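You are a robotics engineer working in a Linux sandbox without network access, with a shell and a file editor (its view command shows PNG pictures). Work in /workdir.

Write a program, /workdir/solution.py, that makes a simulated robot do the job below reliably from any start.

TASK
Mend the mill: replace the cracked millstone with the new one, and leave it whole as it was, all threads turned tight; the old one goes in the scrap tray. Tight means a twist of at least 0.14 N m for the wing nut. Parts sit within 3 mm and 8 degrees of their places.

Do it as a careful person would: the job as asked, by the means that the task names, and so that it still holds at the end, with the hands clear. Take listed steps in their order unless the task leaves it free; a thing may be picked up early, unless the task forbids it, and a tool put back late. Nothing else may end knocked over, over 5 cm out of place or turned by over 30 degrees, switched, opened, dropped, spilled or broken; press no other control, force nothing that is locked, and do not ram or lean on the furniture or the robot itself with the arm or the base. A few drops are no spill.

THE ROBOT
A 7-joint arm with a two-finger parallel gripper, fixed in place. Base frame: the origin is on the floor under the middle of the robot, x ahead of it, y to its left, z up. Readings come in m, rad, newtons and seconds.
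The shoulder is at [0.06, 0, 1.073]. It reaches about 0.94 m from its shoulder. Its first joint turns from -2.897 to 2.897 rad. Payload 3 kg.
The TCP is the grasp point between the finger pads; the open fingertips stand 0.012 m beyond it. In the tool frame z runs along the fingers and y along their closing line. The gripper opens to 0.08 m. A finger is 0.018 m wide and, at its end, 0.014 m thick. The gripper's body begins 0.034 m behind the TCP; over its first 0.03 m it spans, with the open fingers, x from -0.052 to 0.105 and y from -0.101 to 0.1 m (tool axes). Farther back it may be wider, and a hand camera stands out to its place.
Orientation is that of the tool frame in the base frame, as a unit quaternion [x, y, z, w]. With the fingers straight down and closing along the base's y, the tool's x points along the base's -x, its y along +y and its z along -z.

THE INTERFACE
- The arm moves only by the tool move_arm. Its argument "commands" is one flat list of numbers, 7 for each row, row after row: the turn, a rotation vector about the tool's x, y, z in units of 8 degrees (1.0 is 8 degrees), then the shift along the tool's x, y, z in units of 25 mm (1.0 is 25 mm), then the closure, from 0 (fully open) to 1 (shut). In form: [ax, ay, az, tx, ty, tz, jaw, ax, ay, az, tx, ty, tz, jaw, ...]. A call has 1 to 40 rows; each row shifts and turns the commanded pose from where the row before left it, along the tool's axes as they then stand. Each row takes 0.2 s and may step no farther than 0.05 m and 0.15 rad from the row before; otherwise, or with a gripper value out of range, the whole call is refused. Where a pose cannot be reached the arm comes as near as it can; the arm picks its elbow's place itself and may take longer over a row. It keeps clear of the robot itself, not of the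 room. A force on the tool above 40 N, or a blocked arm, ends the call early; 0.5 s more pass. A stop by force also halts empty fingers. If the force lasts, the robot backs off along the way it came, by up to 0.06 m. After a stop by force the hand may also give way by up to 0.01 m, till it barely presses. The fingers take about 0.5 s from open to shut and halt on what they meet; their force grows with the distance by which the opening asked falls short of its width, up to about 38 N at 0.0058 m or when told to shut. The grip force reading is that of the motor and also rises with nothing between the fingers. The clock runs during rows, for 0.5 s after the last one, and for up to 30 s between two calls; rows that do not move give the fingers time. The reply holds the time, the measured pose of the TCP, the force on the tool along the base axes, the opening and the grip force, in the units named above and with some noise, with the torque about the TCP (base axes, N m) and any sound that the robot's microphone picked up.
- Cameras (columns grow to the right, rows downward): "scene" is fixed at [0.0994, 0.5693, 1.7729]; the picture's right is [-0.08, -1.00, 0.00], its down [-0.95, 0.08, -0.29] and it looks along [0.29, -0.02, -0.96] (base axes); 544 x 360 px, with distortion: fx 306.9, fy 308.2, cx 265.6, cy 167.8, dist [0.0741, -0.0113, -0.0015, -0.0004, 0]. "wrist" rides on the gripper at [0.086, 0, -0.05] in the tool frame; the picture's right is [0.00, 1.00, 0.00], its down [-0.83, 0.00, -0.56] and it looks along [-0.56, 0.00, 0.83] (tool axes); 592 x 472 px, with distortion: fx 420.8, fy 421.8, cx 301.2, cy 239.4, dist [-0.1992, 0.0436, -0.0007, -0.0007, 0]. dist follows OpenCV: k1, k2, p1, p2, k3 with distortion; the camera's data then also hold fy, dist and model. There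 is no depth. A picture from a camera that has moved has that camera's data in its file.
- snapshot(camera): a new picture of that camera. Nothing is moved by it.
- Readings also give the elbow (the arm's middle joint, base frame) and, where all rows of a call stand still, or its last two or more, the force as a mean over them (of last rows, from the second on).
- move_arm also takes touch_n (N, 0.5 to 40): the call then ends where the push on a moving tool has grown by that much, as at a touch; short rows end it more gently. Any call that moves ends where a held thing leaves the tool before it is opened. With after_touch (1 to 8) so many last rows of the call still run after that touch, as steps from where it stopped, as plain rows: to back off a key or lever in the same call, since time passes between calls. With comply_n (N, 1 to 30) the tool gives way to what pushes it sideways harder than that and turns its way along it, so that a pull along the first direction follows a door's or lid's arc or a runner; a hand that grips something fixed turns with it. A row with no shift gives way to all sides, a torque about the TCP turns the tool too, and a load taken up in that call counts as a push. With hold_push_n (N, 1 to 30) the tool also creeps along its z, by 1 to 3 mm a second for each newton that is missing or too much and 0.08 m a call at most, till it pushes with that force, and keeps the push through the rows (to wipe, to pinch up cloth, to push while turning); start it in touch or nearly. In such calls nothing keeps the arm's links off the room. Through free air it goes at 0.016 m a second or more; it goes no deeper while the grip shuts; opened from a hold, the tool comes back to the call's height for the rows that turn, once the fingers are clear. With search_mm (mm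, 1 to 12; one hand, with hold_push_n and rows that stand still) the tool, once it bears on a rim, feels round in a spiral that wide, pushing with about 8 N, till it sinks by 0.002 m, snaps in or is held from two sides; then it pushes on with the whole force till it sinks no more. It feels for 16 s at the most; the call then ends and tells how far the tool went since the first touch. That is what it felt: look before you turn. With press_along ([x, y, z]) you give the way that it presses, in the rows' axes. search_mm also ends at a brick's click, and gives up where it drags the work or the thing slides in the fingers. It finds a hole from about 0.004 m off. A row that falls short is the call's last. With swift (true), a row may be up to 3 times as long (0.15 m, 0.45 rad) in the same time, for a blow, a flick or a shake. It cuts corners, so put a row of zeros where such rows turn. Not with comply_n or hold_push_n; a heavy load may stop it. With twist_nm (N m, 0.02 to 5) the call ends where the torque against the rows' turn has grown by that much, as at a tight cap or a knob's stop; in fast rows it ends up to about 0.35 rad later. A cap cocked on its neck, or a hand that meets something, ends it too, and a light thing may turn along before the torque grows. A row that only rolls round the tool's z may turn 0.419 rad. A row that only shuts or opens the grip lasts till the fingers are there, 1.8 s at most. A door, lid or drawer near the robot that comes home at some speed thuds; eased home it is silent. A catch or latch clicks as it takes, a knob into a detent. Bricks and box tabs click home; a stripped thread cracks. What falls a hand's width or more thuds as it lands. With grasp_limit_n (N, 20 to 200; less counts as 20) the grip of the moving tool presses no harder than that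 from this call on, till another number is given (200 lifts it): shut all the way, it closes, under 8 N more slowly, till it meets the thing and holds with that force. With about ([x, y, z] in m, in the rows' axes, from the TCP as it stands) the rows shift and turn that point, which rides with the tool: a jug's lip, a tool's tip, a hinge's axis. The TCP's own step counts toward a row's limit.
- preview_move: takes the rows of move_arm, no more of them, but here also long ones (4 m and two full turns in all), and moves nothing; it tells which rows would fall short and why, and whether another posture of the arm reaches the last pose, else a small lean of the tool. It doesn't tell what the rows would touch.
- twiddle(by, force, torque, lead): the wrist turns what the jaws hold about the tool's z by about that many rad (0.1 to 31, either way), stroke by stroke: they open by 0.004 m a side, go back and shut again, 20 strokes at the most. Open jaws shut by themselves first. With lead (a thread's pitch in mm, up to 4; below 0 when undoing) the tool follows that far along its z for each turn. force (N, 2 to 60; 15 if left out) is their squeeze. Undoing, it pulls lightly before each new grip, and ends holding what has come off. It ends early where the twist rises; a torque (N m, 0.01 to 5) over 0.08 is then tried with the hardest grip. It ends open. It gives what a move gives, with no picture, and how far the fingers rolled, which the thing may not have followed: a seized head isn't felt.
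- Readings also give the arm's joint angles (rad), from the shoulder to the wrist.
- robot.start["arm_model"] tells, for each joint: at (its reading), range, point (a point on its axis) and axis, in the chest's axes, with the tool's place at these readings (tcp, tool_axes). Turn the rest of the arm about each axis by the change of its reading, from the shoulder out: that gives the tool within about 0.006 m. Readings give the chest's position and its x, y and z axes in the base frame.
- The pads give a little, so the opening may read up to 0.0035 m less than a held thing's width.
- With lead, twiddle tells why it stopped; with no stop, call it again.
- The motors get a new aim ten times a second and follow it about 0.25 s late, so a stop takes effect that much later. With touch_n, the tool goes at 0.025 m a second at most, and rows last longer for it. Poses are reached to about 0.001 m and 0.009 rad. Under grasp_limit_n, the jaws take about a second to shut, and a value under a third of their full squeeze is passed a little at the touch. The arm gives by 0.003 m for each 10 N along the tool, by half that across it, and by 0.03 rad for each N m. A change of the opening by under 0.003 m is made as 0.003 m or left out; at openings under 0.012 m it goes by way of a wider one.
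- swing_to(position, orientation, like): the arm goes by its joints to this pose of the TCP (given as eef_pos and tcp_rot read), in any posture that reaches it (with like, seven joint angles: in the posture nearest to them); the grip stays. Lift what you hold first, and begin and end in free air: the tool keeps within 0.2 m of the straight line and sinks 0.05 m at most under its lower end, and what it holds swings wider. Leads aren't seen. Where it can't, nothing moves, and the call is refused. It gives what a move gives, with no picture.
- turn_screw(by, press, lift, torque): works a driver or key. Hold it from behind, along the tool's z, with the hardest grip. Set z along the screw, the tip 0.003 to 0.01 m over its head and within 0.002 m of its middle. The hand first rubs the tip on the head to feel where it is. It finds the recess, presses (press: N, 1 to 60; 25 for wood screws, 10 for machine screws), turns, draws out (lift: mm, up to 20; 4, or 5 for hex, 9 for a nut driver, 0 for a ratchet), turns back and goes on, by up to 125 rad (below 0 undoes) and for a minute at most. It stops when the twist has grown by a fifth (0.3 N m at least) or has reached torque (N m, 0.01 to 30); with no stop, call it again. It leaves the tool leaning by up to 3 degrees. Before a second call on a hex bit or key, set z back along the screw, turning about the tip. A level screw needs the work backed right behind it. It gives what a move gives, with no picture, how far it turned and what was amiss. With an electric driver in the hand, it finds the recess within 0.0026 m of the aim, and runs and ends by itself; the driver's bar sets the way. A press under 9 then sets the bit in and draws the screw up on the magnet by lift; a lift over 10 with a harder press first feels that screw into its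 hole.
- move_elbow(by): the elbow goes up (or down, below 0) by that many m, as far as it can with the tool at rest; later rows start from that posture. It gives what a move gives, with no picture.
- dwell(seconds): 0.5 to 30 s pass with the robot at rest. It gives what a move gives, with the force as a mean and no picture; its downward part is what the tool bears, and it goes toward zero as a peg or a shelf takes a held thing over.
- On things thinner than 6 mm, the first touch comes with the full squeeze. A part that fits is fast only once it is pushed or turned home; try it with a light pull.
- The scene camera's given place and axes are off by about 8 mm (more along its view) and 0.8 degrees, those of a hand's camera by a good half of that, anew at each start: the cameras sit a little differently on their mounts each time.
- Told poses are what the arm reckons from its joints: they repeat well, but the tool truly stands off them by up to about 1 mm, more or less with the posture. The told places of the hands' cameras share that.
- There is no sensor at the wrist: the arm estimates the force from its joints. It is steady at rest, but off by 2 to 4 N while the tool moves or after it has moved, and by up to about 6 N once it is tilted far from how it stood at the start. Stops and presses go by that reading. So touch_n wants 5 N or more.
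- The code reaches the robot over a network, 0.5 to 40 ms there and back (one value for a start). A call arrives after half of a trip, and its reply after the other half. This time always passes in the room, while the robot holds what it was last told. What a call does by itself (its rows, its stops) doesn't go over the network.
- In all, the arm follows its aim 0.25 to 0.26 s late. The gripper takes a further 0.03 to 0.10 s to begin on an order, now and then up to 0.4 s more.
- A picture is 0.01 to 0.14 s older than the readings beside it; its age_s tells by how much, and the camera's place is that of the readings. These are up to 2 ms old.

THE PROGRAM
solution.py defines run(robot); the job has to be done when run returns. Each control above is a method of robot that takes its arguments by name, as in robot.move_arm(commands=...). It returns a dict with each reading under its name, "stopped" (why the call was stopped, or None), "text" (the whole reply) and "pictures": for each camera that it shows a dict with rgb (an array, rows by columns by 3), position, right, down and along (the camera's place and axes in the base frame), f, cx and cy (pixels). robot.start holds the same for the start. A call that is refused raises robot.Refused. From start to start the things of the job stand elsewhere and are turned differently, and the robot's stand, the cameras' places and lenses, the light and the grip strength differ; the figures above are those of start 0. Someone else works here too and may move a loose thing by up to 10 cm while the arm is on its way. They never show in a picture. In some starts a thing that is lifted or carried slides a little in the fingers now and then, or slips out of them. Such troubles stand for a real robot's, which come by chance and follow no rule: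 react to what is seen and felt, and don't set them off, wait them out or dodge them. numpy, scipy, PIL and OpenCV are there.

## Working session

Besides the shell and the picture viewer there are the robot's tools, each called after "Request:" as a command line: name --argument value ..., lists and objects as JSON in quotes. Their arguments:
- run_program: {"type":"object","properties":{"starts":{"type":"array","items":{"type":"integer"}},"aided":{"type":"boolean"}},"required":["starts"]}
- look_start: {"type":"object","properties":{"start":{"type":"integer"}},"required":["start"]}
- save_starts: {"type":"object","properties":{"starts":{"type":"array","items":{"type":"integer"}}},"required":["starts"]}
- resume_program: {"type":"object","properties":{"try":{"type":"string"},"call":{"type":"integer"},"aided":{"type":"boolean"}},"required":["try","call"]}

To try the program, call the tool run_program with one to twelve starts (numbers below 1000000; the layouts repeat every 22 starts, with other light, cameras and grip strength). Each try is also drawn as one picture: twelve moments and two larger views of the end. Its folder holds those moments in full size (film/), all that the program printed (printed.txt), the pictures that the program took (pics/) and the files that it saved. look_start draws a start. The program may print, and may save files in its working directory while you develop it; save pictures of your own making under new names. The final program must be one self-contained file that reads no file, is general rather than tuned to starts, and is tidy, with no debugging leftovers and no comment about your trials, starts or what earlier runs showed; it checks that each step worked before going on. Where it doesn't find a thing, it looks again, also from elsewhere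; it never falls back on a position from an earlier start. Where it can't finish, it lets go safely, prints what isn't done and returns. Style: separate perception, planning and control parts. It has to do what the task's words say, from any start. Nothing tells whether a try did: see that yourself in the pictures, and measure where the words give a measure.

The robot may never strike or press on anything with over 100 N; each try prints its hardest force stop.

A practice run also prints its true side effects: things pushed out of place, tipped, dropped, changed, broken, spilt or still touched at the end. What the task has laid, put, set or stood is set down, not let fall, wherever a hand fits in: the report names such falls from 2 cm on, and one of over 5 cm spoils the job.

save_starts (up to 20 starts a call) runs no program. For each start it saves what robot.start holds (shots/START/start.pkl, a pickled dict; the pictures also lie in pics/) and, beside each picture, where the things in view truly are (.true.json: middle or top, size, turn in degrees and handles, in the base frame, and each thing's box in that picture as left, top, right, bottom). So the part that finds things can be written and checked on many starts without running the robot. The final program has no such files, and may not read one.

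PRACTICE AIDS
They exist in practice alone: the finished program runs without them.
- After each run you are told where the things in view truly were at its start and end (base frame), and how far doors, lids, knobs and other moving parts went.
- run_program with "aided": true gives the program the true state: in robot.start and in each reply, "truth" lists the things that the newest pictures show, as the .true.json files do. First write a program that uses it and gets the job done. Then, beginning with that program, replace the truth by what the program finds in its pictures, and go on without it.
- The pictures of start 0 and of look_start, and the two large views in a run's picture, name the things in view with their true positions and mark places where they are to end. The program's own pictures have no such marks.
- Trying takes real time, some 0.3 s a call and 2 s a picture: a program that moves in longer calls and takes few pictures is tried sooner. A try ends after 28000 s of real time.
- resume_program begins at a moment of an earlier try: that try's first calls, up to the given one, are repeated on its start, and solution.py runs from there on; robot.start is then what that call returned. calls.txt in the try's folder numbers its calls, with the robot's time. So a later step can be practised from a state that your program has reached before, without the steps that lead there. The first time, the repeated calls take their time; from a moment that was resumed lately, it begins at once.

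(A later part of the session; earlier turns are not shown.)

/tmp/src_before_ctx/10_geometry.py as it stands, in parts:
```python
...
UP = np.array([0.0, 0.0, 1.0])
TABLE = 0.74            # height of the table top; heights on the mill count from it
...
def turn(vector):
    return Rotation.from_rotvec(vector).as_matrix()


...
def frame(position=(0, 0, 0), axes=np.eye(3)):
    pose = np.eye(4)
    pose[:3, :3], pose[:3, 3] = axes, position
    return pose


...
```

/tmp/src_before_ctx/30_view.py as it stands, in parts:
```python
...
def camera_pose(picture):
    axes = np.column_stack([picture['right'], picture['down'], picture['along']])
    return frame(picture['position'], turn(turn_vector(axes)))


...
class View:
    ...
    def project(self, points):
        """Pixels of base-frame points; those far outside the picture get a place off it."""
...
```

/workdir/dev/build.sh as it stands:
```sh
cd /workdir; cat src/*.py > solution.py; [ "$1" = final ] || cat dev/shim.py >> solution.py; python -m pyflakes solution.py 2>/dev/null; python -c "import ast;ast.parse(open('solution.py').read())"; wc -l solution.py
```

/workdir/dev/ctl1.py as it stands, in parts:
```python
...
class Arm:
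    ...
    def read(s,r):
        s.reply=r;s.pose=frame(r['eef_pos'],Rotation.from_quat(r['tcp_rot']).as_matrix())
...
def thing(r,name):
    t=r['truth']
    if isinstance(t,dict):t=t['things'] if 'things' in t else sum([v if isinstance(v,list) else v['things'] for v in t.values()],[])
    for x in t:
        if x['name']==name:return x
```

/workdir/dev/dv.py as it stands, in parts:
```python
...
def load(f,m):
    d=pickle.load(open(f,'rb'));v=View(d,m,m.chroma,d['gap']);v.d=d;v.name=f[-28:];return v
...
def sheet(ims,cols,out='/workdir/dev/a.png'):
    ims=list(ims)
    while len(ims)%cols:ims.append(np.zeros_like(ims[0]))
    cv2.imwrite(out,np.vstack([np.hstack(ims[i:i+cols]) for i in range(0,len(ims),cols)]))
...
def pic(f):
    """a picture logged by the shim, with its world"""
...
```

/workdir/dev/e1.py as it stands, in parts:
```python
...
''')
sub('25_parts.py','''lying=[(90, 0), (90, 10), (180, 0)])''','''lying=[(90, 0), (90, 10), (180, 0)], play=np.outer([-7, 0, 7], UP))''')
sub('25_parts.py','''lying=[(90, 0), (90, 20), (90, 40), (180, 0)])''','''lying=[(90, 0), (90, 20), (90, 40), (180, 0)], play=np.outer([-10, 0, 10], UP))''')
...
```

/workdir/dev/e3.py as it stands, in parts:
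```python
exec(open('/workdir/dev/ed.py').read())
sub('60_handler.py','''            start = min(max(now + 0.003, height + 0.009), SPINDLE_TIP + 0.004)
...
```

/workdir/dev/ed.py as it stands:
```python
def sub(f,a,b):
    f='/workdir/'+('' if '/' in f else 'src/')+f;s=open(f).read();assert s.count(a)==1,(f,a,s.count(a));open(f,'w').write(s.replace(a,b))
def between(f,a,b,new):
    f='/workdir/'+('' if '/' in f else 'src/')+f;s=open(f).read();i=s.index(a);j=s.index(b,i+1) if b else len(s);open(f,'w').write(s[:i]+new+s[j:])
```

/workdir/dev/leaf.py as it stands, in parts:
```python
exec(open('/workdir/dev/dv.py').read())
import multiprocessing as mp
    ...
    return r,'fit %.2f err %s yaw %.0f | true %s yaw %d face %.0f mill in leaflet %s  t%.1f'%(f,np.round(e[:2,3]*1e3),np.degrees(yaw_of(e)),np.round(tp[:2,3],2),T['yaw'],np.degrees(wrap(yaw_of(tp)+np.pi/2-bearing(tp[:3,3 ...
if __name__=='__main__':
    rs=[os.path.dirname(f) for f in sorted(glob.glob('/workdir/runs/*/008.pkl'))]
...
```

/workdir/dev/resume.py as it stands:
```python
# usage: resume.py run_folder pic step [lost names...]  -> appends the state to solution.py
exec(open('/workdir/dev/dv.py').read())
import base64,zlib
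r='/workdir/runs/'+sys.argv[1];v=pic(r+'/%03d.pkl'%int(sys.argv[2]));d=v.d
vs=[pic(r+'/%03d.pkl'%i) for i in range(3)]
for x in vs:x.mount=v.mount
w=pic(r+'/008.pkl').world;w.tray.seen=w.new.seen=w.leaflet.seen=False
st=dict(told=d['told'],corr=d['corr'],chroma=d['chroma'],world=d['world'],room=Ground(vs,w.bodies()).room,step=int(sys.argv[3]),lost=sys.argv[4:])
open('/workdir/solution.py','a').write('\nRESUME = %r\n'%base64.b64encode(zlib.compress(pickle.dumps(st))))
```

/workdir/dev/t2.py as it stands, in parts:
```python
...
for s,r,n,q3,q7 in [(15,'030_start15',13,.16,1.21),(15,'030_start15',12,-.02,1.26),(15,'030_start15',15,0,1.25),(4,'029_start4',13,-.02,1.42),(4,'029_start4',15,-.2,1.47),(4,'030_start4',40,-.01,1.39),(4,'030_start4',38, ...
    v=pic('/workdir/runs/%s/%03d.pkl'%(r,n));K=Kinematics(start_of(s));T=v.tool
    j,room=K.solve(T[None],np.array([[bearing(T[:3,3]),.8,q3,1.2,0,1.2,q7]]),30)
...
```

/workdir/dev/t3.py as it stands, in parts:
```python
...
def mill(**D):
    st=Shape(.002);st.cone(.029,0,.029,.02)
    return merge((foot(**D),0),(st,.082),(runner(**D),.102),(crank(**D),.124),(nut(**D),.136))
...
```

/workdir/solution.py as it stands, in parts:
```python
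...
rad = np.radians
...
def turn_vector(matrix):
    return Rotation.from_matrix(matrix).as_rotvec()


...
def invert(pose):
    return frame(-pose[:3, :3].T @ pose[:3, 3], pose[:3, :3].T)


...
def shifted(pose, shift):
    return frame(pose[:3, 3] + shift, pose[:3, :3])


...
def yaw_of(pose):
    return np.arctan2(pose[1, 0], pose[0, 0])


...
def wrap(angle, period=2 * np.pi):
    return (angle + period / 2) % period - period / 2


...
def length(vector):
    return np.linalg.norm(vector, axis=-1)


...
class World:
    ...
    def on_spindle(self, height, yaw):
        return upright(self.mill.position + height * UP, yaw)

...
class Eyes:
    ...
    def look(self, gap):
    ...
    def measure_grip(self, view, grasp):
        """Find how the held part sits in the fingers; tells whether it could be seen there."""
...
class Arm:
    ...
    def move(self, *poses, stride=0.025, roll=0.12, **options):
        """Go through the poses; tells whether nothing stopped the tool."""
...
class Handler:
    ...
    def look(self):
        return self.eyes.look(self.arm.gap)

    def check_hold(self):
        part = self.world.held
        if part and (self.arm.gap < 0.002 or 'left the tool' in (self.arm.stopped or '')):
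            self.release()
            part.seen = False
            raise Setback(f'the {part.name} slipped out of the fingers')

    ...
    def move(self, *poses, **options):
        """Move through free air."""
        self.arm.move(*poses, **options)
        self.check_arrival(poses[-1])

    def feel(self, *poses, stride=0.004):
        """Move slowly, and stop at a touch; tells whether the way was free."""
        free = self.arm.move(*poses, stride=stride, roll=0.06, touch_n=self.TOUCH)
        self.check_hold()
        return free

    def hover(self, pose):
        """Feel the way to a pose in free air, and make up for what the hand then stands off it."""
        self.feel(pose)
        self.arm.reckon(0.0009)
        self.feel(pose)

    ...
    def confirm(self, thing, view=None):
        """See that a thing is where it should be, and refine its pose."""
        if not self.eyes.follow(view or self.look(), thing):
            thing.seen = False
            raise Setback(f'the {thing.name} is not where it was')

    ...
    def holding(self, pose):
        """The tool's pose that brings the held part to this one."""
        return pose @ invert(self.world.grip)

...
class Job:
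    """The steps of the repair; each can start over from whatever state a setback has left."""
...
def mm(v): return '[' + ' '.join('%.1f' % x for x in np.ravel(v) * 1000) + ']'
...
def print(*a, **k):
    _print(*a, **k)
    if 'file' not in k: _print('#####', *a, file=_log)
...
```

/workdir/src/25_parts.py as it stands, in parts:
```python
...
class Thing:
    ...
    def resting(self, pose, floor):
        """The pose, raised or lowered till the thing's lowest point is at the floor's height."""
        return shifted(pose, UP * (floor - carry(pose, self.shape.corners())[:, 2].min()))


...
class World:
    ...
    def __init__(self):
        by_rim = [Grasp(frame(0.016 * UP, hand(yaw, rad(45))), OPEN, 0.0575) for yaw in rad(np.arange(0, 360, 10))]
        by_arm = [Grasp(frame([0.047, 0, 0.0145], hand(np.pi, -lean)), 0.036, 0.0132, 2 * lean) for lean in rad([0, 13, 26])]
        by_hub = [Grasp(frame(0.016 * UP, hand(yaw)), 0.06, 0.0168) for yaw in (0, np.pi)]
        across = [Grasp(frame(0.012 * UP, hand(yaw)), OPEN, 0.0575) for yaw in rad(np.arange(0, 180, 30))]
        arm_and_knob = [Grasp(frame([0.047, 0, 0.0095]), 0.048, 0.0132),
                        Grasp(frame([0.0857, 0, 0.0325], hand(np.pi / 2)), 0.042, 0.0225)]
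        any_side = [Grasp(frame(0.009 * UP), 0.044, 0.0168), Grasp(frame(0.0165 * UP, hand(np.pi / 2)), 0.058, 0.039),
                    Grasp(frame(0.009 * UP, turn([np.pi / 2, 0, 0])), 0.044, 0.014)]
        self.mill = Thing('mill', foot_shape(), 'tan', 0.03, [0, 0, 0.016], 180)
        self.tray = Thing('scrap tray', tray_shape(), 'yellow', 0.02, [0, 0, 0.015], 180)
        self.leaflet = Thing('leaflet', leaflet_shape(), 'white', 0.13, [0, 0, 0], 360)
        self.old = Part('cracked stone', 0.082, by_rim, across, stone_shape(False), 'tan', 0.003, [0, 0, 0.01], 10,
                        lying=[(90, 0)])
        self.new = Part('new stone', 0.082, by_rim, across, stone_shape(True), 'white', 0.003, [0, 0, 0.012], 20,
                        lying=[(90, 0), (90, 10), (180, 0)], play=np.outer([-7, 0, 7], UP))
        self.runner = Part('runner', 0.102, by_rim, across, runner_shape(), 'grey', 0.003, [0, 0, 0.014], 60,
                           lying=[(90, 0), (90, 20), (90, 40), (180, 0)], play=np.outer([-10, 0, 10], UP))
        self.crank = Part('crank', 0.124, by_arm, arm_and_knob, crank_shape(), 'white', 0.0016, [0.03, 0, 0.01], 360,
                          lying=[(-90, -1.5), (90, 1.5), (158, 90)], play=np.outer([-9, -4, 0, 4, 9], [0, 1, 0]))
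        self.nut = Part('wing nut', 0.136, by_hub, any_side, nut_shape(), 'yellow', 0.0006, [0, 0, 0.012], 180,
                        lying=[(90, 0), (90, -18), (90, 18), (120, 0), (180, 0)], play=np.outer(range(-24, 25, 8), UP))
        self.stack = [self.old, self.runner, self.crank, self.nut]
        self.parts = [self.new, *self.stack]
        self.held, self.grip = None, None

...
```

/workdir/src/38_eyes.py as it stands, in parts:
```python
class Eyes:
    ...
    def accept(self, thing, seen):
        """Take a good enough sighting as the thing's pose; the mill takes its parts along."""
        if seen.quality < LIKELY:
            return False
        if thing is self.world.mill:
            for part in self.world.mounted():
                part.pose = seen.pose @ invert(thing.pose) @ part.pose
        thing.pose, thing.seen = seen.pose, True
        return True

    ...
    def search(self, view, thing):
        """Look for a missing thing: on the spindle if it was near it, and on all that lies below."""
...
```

```bash
cd /workdir; cut -c1-210 runs/039_start49/log.txt | grep -n -B14 -A6 -E "force.*(4[0-9]|limit)|above" | head -70; grep -n "=====" runs/039_start49/log.txt runs/039_start51/log.txt runs/039_start59/log.txt runs/039_start46/log.txt | grep -A1 "fit the new"
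```

```text
372-      SEE runner q0.88 [742.5 369.9 841.1] yaw[-77.7] tilt[0.0] ERR [0.5 -0.1 -0.9] yaw [0.3] truetilt 0  
373-===== fit the crank
374-c323 t499.8 move_4 p[728.6 363.1 989.5] g80.1 F[-1, -1, 1] Mz-0.19 q3 0.04 q7 1.31  
375-c324 t501.9 swing p[547.8 271.8 990.1] g80.1 F[-1, 0, 0] Mz0.15 [0.53, 0.12, -0.02, 2.14, -0.0, 0.88, 1.19]  
376-c325 t503.8 move_7 p[548.4 272.0 834.2] g80.1 F[0, -1, 1] Mz0.18 q3 -0.02 q7 1.19  
377-c326 t504.8 move_1 p[548.1 271.8 833.8] g36.3 F[0, -1, 1] Mz0.17 q3 -0.02 q7 1.19  
378-c327 pic 040
379-      SEE crank q0.84 [511.3 301.4 739.5] yaw[-39.2] tilt[0.3] ERR [1.3 0.2 -0.3] yaw [-0.2] truetilt 0  
380-c328 t506.1 move_1 p[548.1 271.8 833.9] g36.3 F[-1, -1, 1] Mz0.17 q3 -0.02 q7 1.19  
381-c329 t510.6 move_20{'touch_n': 10} p[548.7 271.7 754.1] g36.3 F[-1, 0, 1] Mz0.22 q3 -0.01 q7 1.19  
382-c330 pic 041
383-      SEE crank q0.83 [511.4 301.3 738.6] yaw[-39.2] tilt[0.2] ERR [1.4 0.1 -1.2] yaw [-0.2] truetilt 0  
384-c331 t512.0 move_1{'touch_n': 10} p[548.4 271.6 753.0] g36.3 F[0, 0, 1] Mz0.19 q3 -0.01 q7 1.19  
385-c332 t512.8 move_1{'touch_n': 10} p[548.4 271.6 753.1] g36.3 F[0, 0, 1] Mz0.19 q3 -0.01 q7 1.19  
386:c333 t513.6 move_1 p[548.4 271.8 752.7] g16.1 F[-1, 0, 2] Mz0.16 q3 -0.01 q7 1.19 stopped in row 1: the force on the tool passed its limit at 40 N (the readings are from after the stop); the commanded pose is n
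387-c334 t516.6 move_11 p[547.9 270.9 990.7] g13.2 F[0, 0, -1] Mz0.00 q3 -0.02 q7 1.19  
388-c335 t518.9 swing p[673.0 285.8 995.3] g13.2 F[0, 0, 0] Mz0.10 [0.6, 0.47, -0.2, 1.62, 0.15, 1.08, 1.43]  
389-c336 t520.5 swing p[748.6 321.3 990.0] g13.2 F[-2, 0, 0] Mz0.17 [0.67, 0.82, -0.38, 1.09, 0.29, 1.28, 1.66]  
390-c337 t521.6 move_3 p[752.8 322.3 930.5] g13.2 F[-2, 1, 0] Mz-0.05 q3 -0.36 q7 1.65  
391-c338 pic 042
392-      SEE crank q0.86 [742.5 368.9 916.7] yaw[-77.2] tilt[0.5] ERR [0.7 -0.8 -1.6] yaw [0.8] truetilt 0 slip [0.7 0.1 -0.6] [-0.2 0.3 -0.2] 
runs/039_start49/log.txt:294:===== fit the new stone
runs/039_start49/log.txt:343:===== fit the runner
--
runs/039_start51/log.txt:265:===== fit the new stone
runs/039_start51/log.txt:468:===== fit the runner
--
runs/039_start59/log.txt:252:===== fit the new stone
runs/039_start59/log.txt:396:===== fit the runner
--
runs/039_start46/log.txt:297:===== fit the new stone
runs/039_start46/log.txt:358:===== fit the runner
```

```bash
cd /workdir; python - <<'E'
exec(open('dev/ed.py').read())
sub('38_eyes.py',"""        thing.pose, thing.seen = seen.pose, True
""","""        thing.pose, thing.seen = max(seen.pose, thing.resting(seen.pose, TABLE), key=lambda pose: pose[2, 3]), True
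""")
sub('25_parts.py',"frame([0.047, 0, 0.0145]","frame([0.047, 0, 0.015]")
E
sed -n 265,345p runs/039_start51/log.txt | cut -c1-175 | sed 's/the commanded pose.*//; s/{.touch_n.: 10}/T/; s/q3.*q7 [-0-9.]*//; s/stopped in/ST/; s/: the push on the tool.*//' ; cat dev/th.py; python dev/th.py 039
```

```text
===== fit the new stone
c234 t361.9 move_7 p[772.0 -236.5 990.2] g68.4 F[-1, 0, 2] Mz0.04   
c235 t363.7 swing p[787.8 -137.6 989.9] g68.4 F[0, 0, 1] Mz-0.04 [-0.22, 0.56, 0.0, 1.54, 0.25, 0.84, 0.83]  
c236 t365.5 swing p[801.7 -34.0 990.1] g68.4 F[0, -1, 1] Mz-0.14 [-0.04, 0.55, 0.01, 1.57, -0.18, 0.78, 0.03]  
c237 t367.3 swing p[806.2 87.5 989.7] g68.4 F[-1, 0, 2] Mz0.04 [0.13, 0.55, 0.04, 1.61, -0.64, 0.7, -0.76]  
c238 t369.2 swing p[786.0 225.5 989.9] g68.4 F[0, 1, 2] Mz-0.09 [0.35, 0.55, 0.0, 1.66, -1.08, 0.59, -1.54]  
c239 t371.3 move_7 p[852.1 247.0 836.6] g68.4 F[0, 0, 3] Mz0.05   
c240 t372.0 move_1 p[852.1 246.9 836.5] g80.1 F[1, -1, 3] Mz0.06   
c241 pic 026
      SEE new stone q0.99 [853.8 246.5 740.6] yaw[-4.5] tilt[0.3] ERR [0.8 1.5 0.6] yaw [0.5] truetilt 0  
c242 t373.2 move_1 p[853.9 246.6 836.8] g80.1 F[0, 0, 3] Mz0.07   
c243 t377.7 move_20T p[853.9 247.3 757.7] g80.1 F[-1, 0, 3] Mz0.15   
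c244 pic 027
      SEE new stone q0.96 [853.8 246.2 739.2] yaw[-4.5] tilt[0.2] ERR [0.8 1.2 -0.8] yaw [0.5] truetilt 0  
c245 t379.0 move_1T p[853.9 247.4 756.3] g80.1 F[0, 0, 3] Mz0.02   
c246 t379.9 move_1T p[853.3 245.5 754.7] g80.1 F[-1, 0, 4] Mz0.00   
c247 t381.3 move_1 p[853.9 245.5 754.8] g57.0 F[0, 0, 4] Mz-0.07   
c248 t384.4 move_11 p[785.1 224.8 990.2] g57.0 F[0, 0, 4] Mz0.14   
c249 t386.0 swing p[765.1 57.7 989.7] g57.0 F[0, 0, 0] Mz0.02 [0.27, 0.64, -0.04, 1.42, -0.68, 1.27, -1.01]  
c250 t387.7 swing p[659.7 -0.2 989.9] g57.0 F[-1, 0, -2] Mz-0.18 [0.13, 0.74, -0.01, 1.19, -0.32, 1.93, -0.45]  
c251 t388.8 move_3 p[659.8 0.4 916.8] g57.0 F[-2, 1, -2] Mz-0.07   
c252 pic 028
      SEE new stone q0.98 [660.5 0.5 901.1] yaw[-127.9] tilt[0.9] ERR [-0.4 0.5 -0.9] yaw [0.1] truetilt 0 slip [-0.2 -0.4 -0.7] [0.1 0.6 0.3] 
      SEE mill q0.86 [660.2 0.5 739.1] yaw[-127.9] tilt[0.0] ERR [0.2 1.5 -0.9] yaw [0.1] truetilt 0  
c253 t390.6 move_2T p[659.6 0.2 908.5] g57.0 F[-2, 0, -3] Mz0.14   
c254 t391.4 move_1T p[659.6 0.2 908.7] g57.0 F[-2, 0, -3] Mz0.15   
c255 t393.7 move_31T p[659.9 -0.6 882.6] g56.8 F[0, 0, -1] Mz-0.02  ST row 9: the force on the tool changed by as much as was asked; the
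c256 pic 029
      SEE new stone q0.98 [660.2 -0.3 867.2] yaw[-128.6] tilt[0.3] ERR [0.3 0.7 -0.8] yaw [0.4] truetilt 1 slip [0.3 -0.0 -0.6] [-0.5 0.9 0.9] 
c257 t395.2 move_2T p[660.1 -0.2 887.3] g56.8 F[-3, 0, -2] Mz-0.14   
c258 t396.0 move_1T p[660.0 0.6 887.0] g56.8 F[-4, -1, -3] Mz-0.13   
c259 t396.7 move_1T p[660.0 0.6 887.0] g56.8 F[-5, -1, -4] Mz-0.12   
c260 t398.9 move_37T p[660.4 -0.0 883.4] g56.5 F[-5, -1, 0] Mz0.03  ST row 8: the force on the tool changed by as much as was asked; the
c261 pic 030
      SEE new stone q0.97 [660.4 -0.1 867.7] yaw[-128.6] tilt[0.3] ERR [-0.6 0.9 -1.3] yaw [0.4] truetilt 1 slip [0.4 -0.2 -0.0] [-1.0 1.0 1.3] 
c262 t400.5 move_2T p[660.4 0.0 885.6] g56.5 F[-7, -2, -5] Mz-0.07   
c263 t401.2 move_1T p[660.4 0.8 886.3] g56.5 F[-6, -2, -2] Mz0.04   
c264 t401.9 move_1T p[660.0 0.8 887.2] g56.5 F[-7, -2, -5] Mz0.09   
c265 t404.0 move_37T p[660.5 0.5 884.6] g56.5 F[-2, -1, -2] Mz-0.04  ST row 8: the force on the tool changed by as much as was asked; th
c266 pic 031
      SEE new stone q0.97 [660.5 0.3 868.9] yaw[-128.3] tilt[0.3] ERR [-0.5 0.2 -1.1] yaw [0.7] truetilt 1 slip [0.6 -0.3 0.1] [-1.2 1.1 1.6] 
c267 t405.4 move_2T p[660.3 0.2 889.1] g56.5 F[-1, -1, -2] Mz-0.13   
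c268 t406.2 move_1T p[660.5 0.4 889.2] g56.5 F[-4, -1, -3] Mz-0.10   
c269 t406.9 move_1T p[660.5 0.4 889.2] g56.5 F[-4, -1, -3] Mz-0.10   
c270 t410.4 move_37T p[660.5 0.0 883.4] g56.5 F[-4, -2, 0] Mz-0.09  ST row 15: the force on the tool changed by as much as was asked; th
c271 pic 032
      SEE new stone q0.98 [660.5 -0.1 867.8] yaw[-127.9] tilt[0.3] ERR [-0.4 0.9 -1.2] yaw [0.1] truetilt 1 slip [0.5 -0.1 -0.1] [-1.4 1.1 1.6] 
c272 t412.0 move_2T p[660.6 0.1 885.7] g56.5 F[-6, -1, -4] Mz-0.13   
c273 t412.8 move_1T p[660.6 0.1 885.7] g56.5 F[-7, -3, -4] Mz-0.15   
c274 t413.5 move_1T p[660.7 0.0 887.4] g56.5 F[-7, -3, -4] Mz-0.03   
c275 t415.6 move_37T p[660.6 0.2 885.0] g56.5 F[-1, 0, -2] Mz0.11  ST row 8: the force on the tool changed by as much as was asked; the 
c276 pic 033
      SEE new stone q0.98 [660.7 -0.1 869.0] yaw[-127.7] tilt[0.1] ERR [-0.3 0.9 -1.0] yaw [0.3] truetilt 1 slip [0.3 -0.4 0.3] [-1.3 1.2 1.6] 
c277 t417.1 move_2T p[660.5 -0.0 888.9] g56.5 F[-1, 1, -3] Mz-0.03   
c278 t417.9 move_1T p[660.2 0.9 889.2] g56.5 F[-2, 0, -2] Mz0.01   
c279 t418.6 move_1T p[660.2 0.9 889.2] g56.5 F[-2, 0, -2] Mz0.00   
c280 t422.2 move_37T p[660.7 0.2 883.5] g56.5 F[-4, 0, 0] Mz0.05  ST row 15: the force on the tool changed by as much as was asked; the 
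c281 pic 034
      SEE new stone q0.98 [660.8 -0.1 867.6] yaw[-127.9] tilt[0.3] ERR [-0.2 1.0 -1.4] yaw [0.1] truetilt 1 slip [0.3 -0.3 0.2] [-1.3 1.1 1.6] 
c282 t423.7 move_2T p[660.8 -0.0 885.7] g56.5 F[-6, 0, -4] Mz-0.02   
c283 t424.5 move_1T p[660.7 -0.0 886.0] g56.5 F[-6, -1, -4] Mz-0.10   
c284 t425.2 move_1T p[660.6 0.5 887.4] g56.3 F[-4, -1, -5] Mz-0.15   
c285 t427.3 move_37T p[660.7 0.2 884.4] g56.3 F[-1, 1, -2] Mz-0.08  ST row 8: the force on the tool changed by as much as was asked; the
c286 pic 035
      SEE new stone q0.97 [660.7 0.1 868.6] yaw[-128.1] tilt[0.1] ERR [-0.3 0.1 -0.4] yaw [-0.1] truetilt 1 slip [0.4 -0.1 0.1] [-1.3 1.2 1.6] 
c287 t428.9 move_2T p[660.7 -0.0 888.6] g56.3 F[0, 0, -2] Mz-0.11   
c288 t429.6 move_1T p[660.6 0.9 888.2] g56.3 F[-1, 0, -2] Mz-0.12   
c289 t430.4 move_1T p[660.5 0.9 888.2] g56.3 F[-1, -1, -2] Mz-0.13   
c290 t433.9 move_37T p[660.9 -0.3 883.4] g56.3 F[-6, -1, -1] Mz0.05  ST row 15: the force on the tool changed by as much as was asked; t
c291 pic 036
      SEE new stone q0.97 [660.6 -0.6 867.7] yaw[-128.2] tilt[0.5] ERR [-0.3 0.4 -1.3] yaw [0.8] truetilt 1 slip [0.6 -0.1 0.2] [-1.4 1.2 1.5] 
c292 t435.3 move_2T p[660.8 0.2 885.5] g56.3 F[-6, 0, -5] Mz-0.14   
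c293 t436.0 move_1T p[660.4 0.6 886.2] g56.3 F[-6, -2, -3] Mz-0.16   
c294 t436.8 move_1T p[660.6 0.9 887.2] g56.3 F[-9, -2, -2] Mz-0.17   
c295 t438.9 move_37T p[660.9 0.3 884.6] g56.3 F[-1, 1, -3] Mz-0.21  ST row 8: the force on the tool changed by as much as was asked; the
c296 pic 037
      SEE new stone q0.98 [660.6 0.1 869.0] yaw[-127.8] tilt[0.4] ERR [-0.3 0.1 -1.0] yaw [0.2] truetilt 1 slip [0.7 -0.1 0.1] [-1.4 1.2 1.6] 
c297 t440.5 move_2T p[660.5 -0.1 888.8] g56.3 F[-1, 0, -4] Mz-0.27   
c298 t441.2 move_1T p[660.5 0.7 889.5] g56.3 F[-2, 0, -4] Mz-0.14   
c299 t441.9 move_1T p[660.5 0.7 889.5] g56.3 F[-2, 0, -3] Mz-0.13   
c300 t445.5 move_37T p[660.8 0.1 883.4] g56.3 F[-4, 1, 0] Mz-0.03  ST row 15: the force on the tool changed by as much as was asked; the
import re,sys,glob,numpy as np
for f in sorted(sum([glob.glob('/workdir/runs/%s*/log.txt'%a) for a in sys.argv[1:]],[])):
    t=open(f).read();o=f[14:-8]
    for sec in t.split('===== ')[1:]:
        if not sec.startswith(('fit','screw')):continue
        o+=' | '+sec[4:14].split('\n')[0].replace('the ','')+':';mill=None
        for l in sec.split('\n'):
            m=re.search(r'SEE (.*?) q\S+ \[(\S+) (\S+) (\S+)\]',l)
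            if m and m[1]=='mill':mill=np.array(m.groups()[1:],float);o+=' /'
            elif m and 'slip' in l and mill is not None:
                d=np.array(m.groups()[1:],float)-mill
                if np.hypot(*d[:2])<6:o+=' %.0f'%d[2]+('?' if 'REJ' in l else '')
            if '#####' in l:o+=' X'
    print(o)
039_start46 | new st: / 88 88 87 88 89 82 | runner: / 148 103 | crank: / 124 | w on w: / 144
039_start48 | new st: / 87 82 | runner: / 102 | crank: / 124 | w on w: X / 144
039_start49 | new st: / 128 88 88 82 | runner: / 102 | crank: / 130 124 | w on w: / 147 146 143
039_start50
039_start51 | new st: / 128 129 130 129 130 128 130 129 130 129 132 128 X 162 / 129 129 130 129 132 129 X 162 / 82 | runner: / 114 102 | crank: / 142 128 132 124 | w on w: / 143
039_start59 | new st: / 87 86 88 88 87 88 88 87 89 88 90 92 X 162 / 89 82 | runner: / 103 | crank: / 124 | w on w: / 144
```

```bash
cd /workdir; cat > dev/sp.py <<'E'
exec(open('/workdir/dev/dv.py').read())
def crop(v,p,h,size=500,marks=()):
    im=(255*(v.d['rgb'][:,:,::-1]/255.)**0.7).astype(np.uint8);c=v.project(p);sx=size/2/h;x0,y0=c-h
    im=cv2.warpAffine(im,np.array([[sx,0,-sx*x0],[0,sx,-sx*y0]]),(size,size),flags=cv2.INTER_CUBIC)
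    for q,t in marks:
        x,y=(v.project(q)-[x0,y0])*sx;cv2.circle(im,(int(x),int(y)),2,(255,0,255),-1);cv2.putText(im,t,(int(x)+40,int(y)),0,0.4,(0,255,255),1)
    cv2.putText(im,v.name,(3,14),0,0.45,(0,255,255),1)
    return im
if __name__=='__main__':
    ims=[]
    for r,n in (('039_start51',28),('039_start51',29),('039_start51',30),('039_start59',25),('039_start59',26),('039_start59',27)):
        v=pic('runs/%s/%03d.pkl'%(r,n));m=v.world.mill.position
        ims.append(crop(v,m+0.115*UP,130,500,[(m+h*UP,'%d'%round(h*1e3)) for h in (0.082,0.102,0.124,0.136,0.15)]))
    sheet(ims,3)
E
python dev/sp.py
```

```text
(no output)
```

View /workdir/dev/a.png

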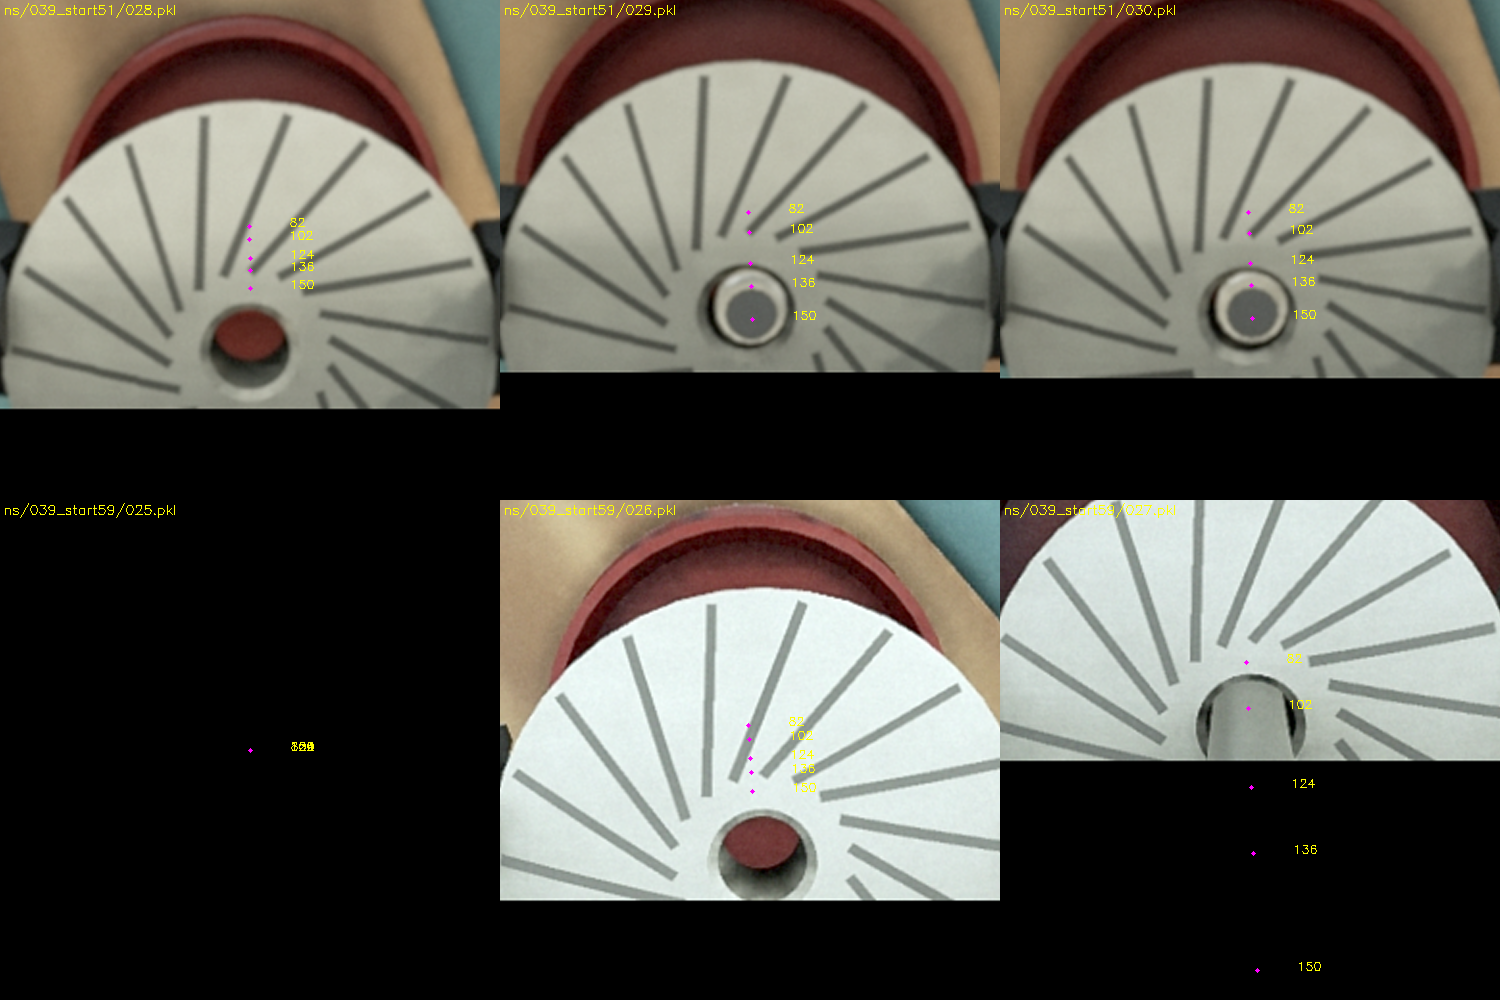

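```bash
cd /workdir; sed -n 250,257p runs/039_start51/calls.txt | cut -c1-150; cat > dev/exp_hold.py <<'E'

def setup_held(job, name):
    import base64, zlib
    w, h = job.world, job.handler
    part = [p for p in w.parts if p.name == name][0]
    part.seen = True
    h.arm.opening = 0
    w.held, w.grip = part, invert(h.arm.pose) @ part.pose
    h.grasp = min(part.grasps, key=lambda g: length(turn_vector((g.tool @ w.grip)[:3, :3])))
    view = h.look(); job.eyes.measure_grip(view, h.grasp); h.confirm(w.mill, view)
    return part
def where(job):
    w = job.world
    return (job.handler.arm.pose @ w.grip)[:3, 3] - w.mill.position
E
cat > dev/exp1.py <<'E'
def EXPERIMENT(job):
    def go():
        w, h = job.world, job.handler
        part = setup_held(job, 'new stone'); yaw = yaw_of(part.pose); yaw += wrap(yaw_of(w.mill.pose) - yaw, rad(20))
        for dx in (0, -0.5, -1, -1.5, 0.5):
            for dy in (0, -0.5, -1, -1.5, 0.5):
                e = np.array([dx, dy, 0]) * 1e-3
                foot = shifted(h.holding(w.on_spindle(0, yaw)), e)
                h.hover(shifted(foot, 0.145 * UP))
                a = where(job)
                h.feel(shifted(foot, 0.081 * UP))
                print('aim', dx, dy, 'start', mm(a), 'end', mm(where(job)))
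                h.arm.move(shifted(foot, 0.145 * UP), stride=0.008); h.check_hold()
            job.eyes.measure_grip(h.look(), h.grasp)
    return [('exp', go)]
_att = Job.attempt
Job.attempt = lambda self, name, step, *a: (step(), True)[1]
E
bash dev/build.sh; python dev/resume.py 039_start51 28 0; cat dev/exp_hold.py dev/exp1.py >> solution.py
```

```text
250 387.7 s swing_to
251 388.8 s move_arm
252 388.8 s snapshot
253 390.6 s move_arm
254 391.4 s move_arm
255 393.7 s move_arm
256 393.7 s snapshot
257 395.2 s move_arm
1819 solution.py
```

Request:
resume_program --try "039_start51" --call 251 --aided true

```text
start 51: the program ran to its end; ended at 573 s after 108 calls; force stops 0; side effects: quern bed is still touched; picture: runs/040_start51/film.png
truly, at the start (base frame, m): seed mill foot middle [0.659, -0.001, 0.815], turned -128.0 degrees; new millstone middle [0.853, 0.245, 0.75], turned 55.0 degrees; runner stone middle [0.659, -0.001, 0.856], turned -128.0 degrees; mill crank middle [0.634, -0.034, 0.887], turned -128.0 degrees; wing nut middle [0.659, -0.001, 0.888], turned -128.0 degrees; cracked millstone middle [0.659, -0.001, 0.832], turned -128.0 degrees; scrap tray top [0.77, -0.24, 0.744], turned -90.0 degrees
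truly, at the end (base frame, m): seed mill foot middle [0.66, 0.0, 0.815], turned -128.0 degrees; new millstone middle [0.659, 0.002, 0.897], turned -68.0 degrees; runner stone middle [0.679, 0.281, 0.754], turned -73.0 degrees; mill crank middle [0.564, -0.233, 0.764], turned -115.0 degrees; wing nut middle [0.57, 0.173, 0.752], turned -45.0 degrees; cracked millstone middle [0.773, -0.238, 0.754], turned 41.0 degrees; scrap tray top [0.77, -0.24, 0.744], turned -90.0 degrees; scrap tray middle [0.77, -0.24, 0.752], turned -90.0 degrees; seed mill leaflet middle [1.041, 0.13, 0.873], turned -83.0 degrees
aim 0 0 start [0.1 0.3 144.5] end [-0.8 -0.0 81.1]
aim 0 -0.5 start [-0.4 -0.5 145.0] end [-0.5 -0.9 81.2]
aim 0 -1 start [0.3 -1.6 144.6] end [-0.3 -1.3 81.0]
aim 0 -1.5 start [-0.2 -1.6 145.1] end [-0.6 -1.1 84.9]
aim 0 0.5 start [0.2 0.1 144.7] end [-0.6 -0.2 81.5]
aim -0.5 0 start [-0.7 -0.2 145.2] end [-0.6 -1.2 81.5]
aim -0.5 -0.5 start [-0.5 -0.9 145.8] end [-0.4 -1.3 81.9]
aim -0.5 -1 start [-0.9 -1.1 145.1] end [-1.1 -1.3 81.8]
aim -0.5 -1.5 start [-0.9 -1.5 145.5] end [-1.3 -1.4 81.9]
aim -0.5 0.5 start [-1.1 1.6 145.1] end [-0.8 0.0 81.5]
aim -1 0 start [-1.4 -0.1 144.9] end [-1.4 -0.3 81.2]
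aim -1 -0.5 start [-1.2 -0.3 144.7] end [-1.4 -0.3 81.3]
aim -1 -1 start [-1.2 -1.2 145.1] end [-1.5 -1.2 81.3]
aim -1 -1.5 start [-0.7 -1.7 144.5] end [-1.3 -1.4 81.2]
aim -1 0.5 start [-1.4 0.5 144.4] end [-0.9 0.0 81.3]
aim -1.5 0 start [-1.1 0.3 144.8] end [-1.4 -0.2 81.5]
aim -1.5 -0.5 start [-1.2 -1.5 144.6] end [-1.7 -1.0 81.2]
aim -1.5 -1 start [-1.9 -0.9 145.2] end [-1.6 -0.8 82.5]
aim -1.5 -1.5 start [-1.9 -2.1 145.3] end [-1.2 -1.5 82.3]
aim -1.5 0.5 start [-1.7 0.8 145.3] end [-1.6 -0.4 82.8]
aim 0.5 0 start [0.6 0.2 144.8] end [-0.2 -0.0 140.2]
aim 0.5 -0.5 start [0.6 -0.3 145.0] end [0.2 -0.7 140.7]
aim 0.5 -1 start [1.1 -0.2 145.1] end [0.2 -0.5 140.9]
aim 0.5 -1.5 start [0.6 -1.7 145.6] end [-0.7 -1.0 81.6]
aim 0.5 0.5 start [0.5 0.8 145.4] end [-1.0 0.1 81.8]
The mill is mended.
```

```bash
cd /workdir; cat > dev/bias.py <<'E'
exec(open('/workdir/dev/dv.py').read())
import re
for f in sorted(sum([glob.glob('/workdir/runs/%s*/log.txt'%a) for a in sys.argv[1:]],[])):
    t=open(f).read();o='%-12s'%f[14:-8]
    for sec in t.split('===== ')[1:]:
        if not sec.startswith(('fit','screw')):continue
        mill=None;last=None;n=None
        for l in sec.split('\n'):
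            m=re.match(r'c\d+ pic (\d+)',l)
            if m:n=m[1]
            m=re.search(r'SEE (.*?) q\S+ \[(\S+) (\S+) (\S+)\]',l)
            if m and m[1]=='mill':mill=np.array(m.groups()[1:],float);cnt=0
            elif m and 'slip' in l and mill is not None:
                d=np.array(m.groups()[1:],float)-mill
                if np.hypot(*d[:2])<6:last=(d,n);cnt+=1
        if last:
            d=pickle.load(open(f[:-7]+last[1]+'.pkl','rb'));tool=camera_pose(d)@invert(d['told']);y=yaw_of(tool)
            e=turn(-y*UP)@last[0]
            o+=' | %s %2d [%4.1f %4.1f %3.0f]'%(sec[8:11],cnt,*e)
    print(o)
E
python dev/bias.py 030 032 033 036 039
```

```text
030_start10  | new  3 [-0.3 -0.1  82] | run  1 [ 0.1 -0.3 102] | cra  1 [ 0.5  0.1 124] | e w  1 [ 0.2  0.3 144]
030_start14  | new  1 [ 0.5  0.8  82] | run  1 [-0.6 -0.1 102] | cra  1 [ 0.6  0.4 124] | e w  1 [ 0.4  0.1 144]
030_start15  | new  5 [ 0.4  1.0  82] | run  1 [ 0.8  0.2 101] | cra  3 [ 0.2  0.1 125] | e w  3 [-0.1 -1.1 143]
030_start4   | new  2 [-0.3  0.2  82] | run  1 [ 1.0 -0.2 103] | cra  1 [-0.1 -0.3 124] | e w  1 [ 0.6  0.0 144]
030_start7   | new  3 [-0.4  0.3  82] | run  1 [ 0.6 -0.1 102] | cra  1 [ 0.3 -0.4 124] | e w  2 [ 0.1 -0.2 143]
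030_start8   | new  3 [-0.4 -0.0  82] | run  1 [-0.3  0.3 103] | cra  1 [ 0.6  0.7 124]
032_start0  
032_start1  
032_start11 
032_start12 
032_start13 
032_start16 
032_start17 
032_start18 
032_start3  
032_start9  
033_start23  | new  1 [ 0.3  1.1  82] | run  1 [-0.4  0.8 102] | cra  1 [ 0.1  1.0 124] | e w  1 [-0.2 -0.3 143]
033_start25  | new  1 [-0.4  0.3  82] | run  1 [-0.3  0.2 102] | cra  1 [ 0.3  0.8 124] | e w  1 [ 0.5 -0.1 143]
033_start26  | new  1 [ 0.5 -0.2  82] | run  1 [ 0.5  0.4 103] | cra  1 [ 0.0 -0.1 123] | e w  1 [-0.1 -0.2 143]
033_start31  | new  2 [-0.3 -0.4  82] | run  1 [-0.4 -0.0 102] | cra  1 [-0.2  0.3 124] | e w  1 [ 0.3  0.3 144]
033_start33  | new  1 [-0.5  0.3  82] | run  1 [-0.1 -0.5 102] | cra  1 [-0.4  0.5 123] | e w  1 [ 0.6 -0.0 144]
033_start34  | new  1 [-0.0 -0.6  82] | run  1 [ 0.2 -0.2 102] | cra  1 [-0.5  0.1 124] | e w  1 [ 0.4  0.1 143]
036_start0   | new  1 [ 0.1 -0.8  82] | run  1 [-0.1 -0.3 102] | cra  1 [ 0.0  0.1 123] |  th  1 [ 0.6 -0.2 144]
036_start1  
036_start3   | new  1 [-0.4 -0.8  82] | run  1 [-0.4 -0.4 102] | cra  1 [ 0.3  0.4 124] |  th  1 [ 0.4  0.0 144]
036_start9   | new  2 [-1.0  0.0  82] | run  1 [-0.1  0.4 102] | cra  1 [-0.2 -0.4 125] |  th  1 [-0.2 -0.1 143]
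039_start46  | new  6 [-0.6  0.5  82] | run  2 [ 0.5  0.1 103] | cra  1 [ 0.7 -0.9 124] |  th  1 [ 0.0  0.2 144]
039_start48  | new  2 [ 0.3 -0.9  82] | run  1 [ 0.9 -0.2 103] | cra  1 [-0.7 -0.4 124] |  th  1 [ 0.7  0.2 144]
039_start49  | new  4 [-0.1  1.0  82] | run  1 [ 1.5  0.1 102] | cra  2 [ 1.2 -0.0 124] |  th  3 [-0.3  0.4 143]
039_start50 
039_start51  | new  1 [-0.0  0.2  82] | run  2 [-0.2  0.4 102] | cra  4 [ 0.4  0.4 124] |  th  1 [-0.5 -0.2 143]
039_start59  | new  2 [ 0.2 -0.3  82] | run  1 [ 1.1  0.3 103] | cra  1 [ 0.1  0.5 124] |  th  1 [-0.1  0.0 144]
```

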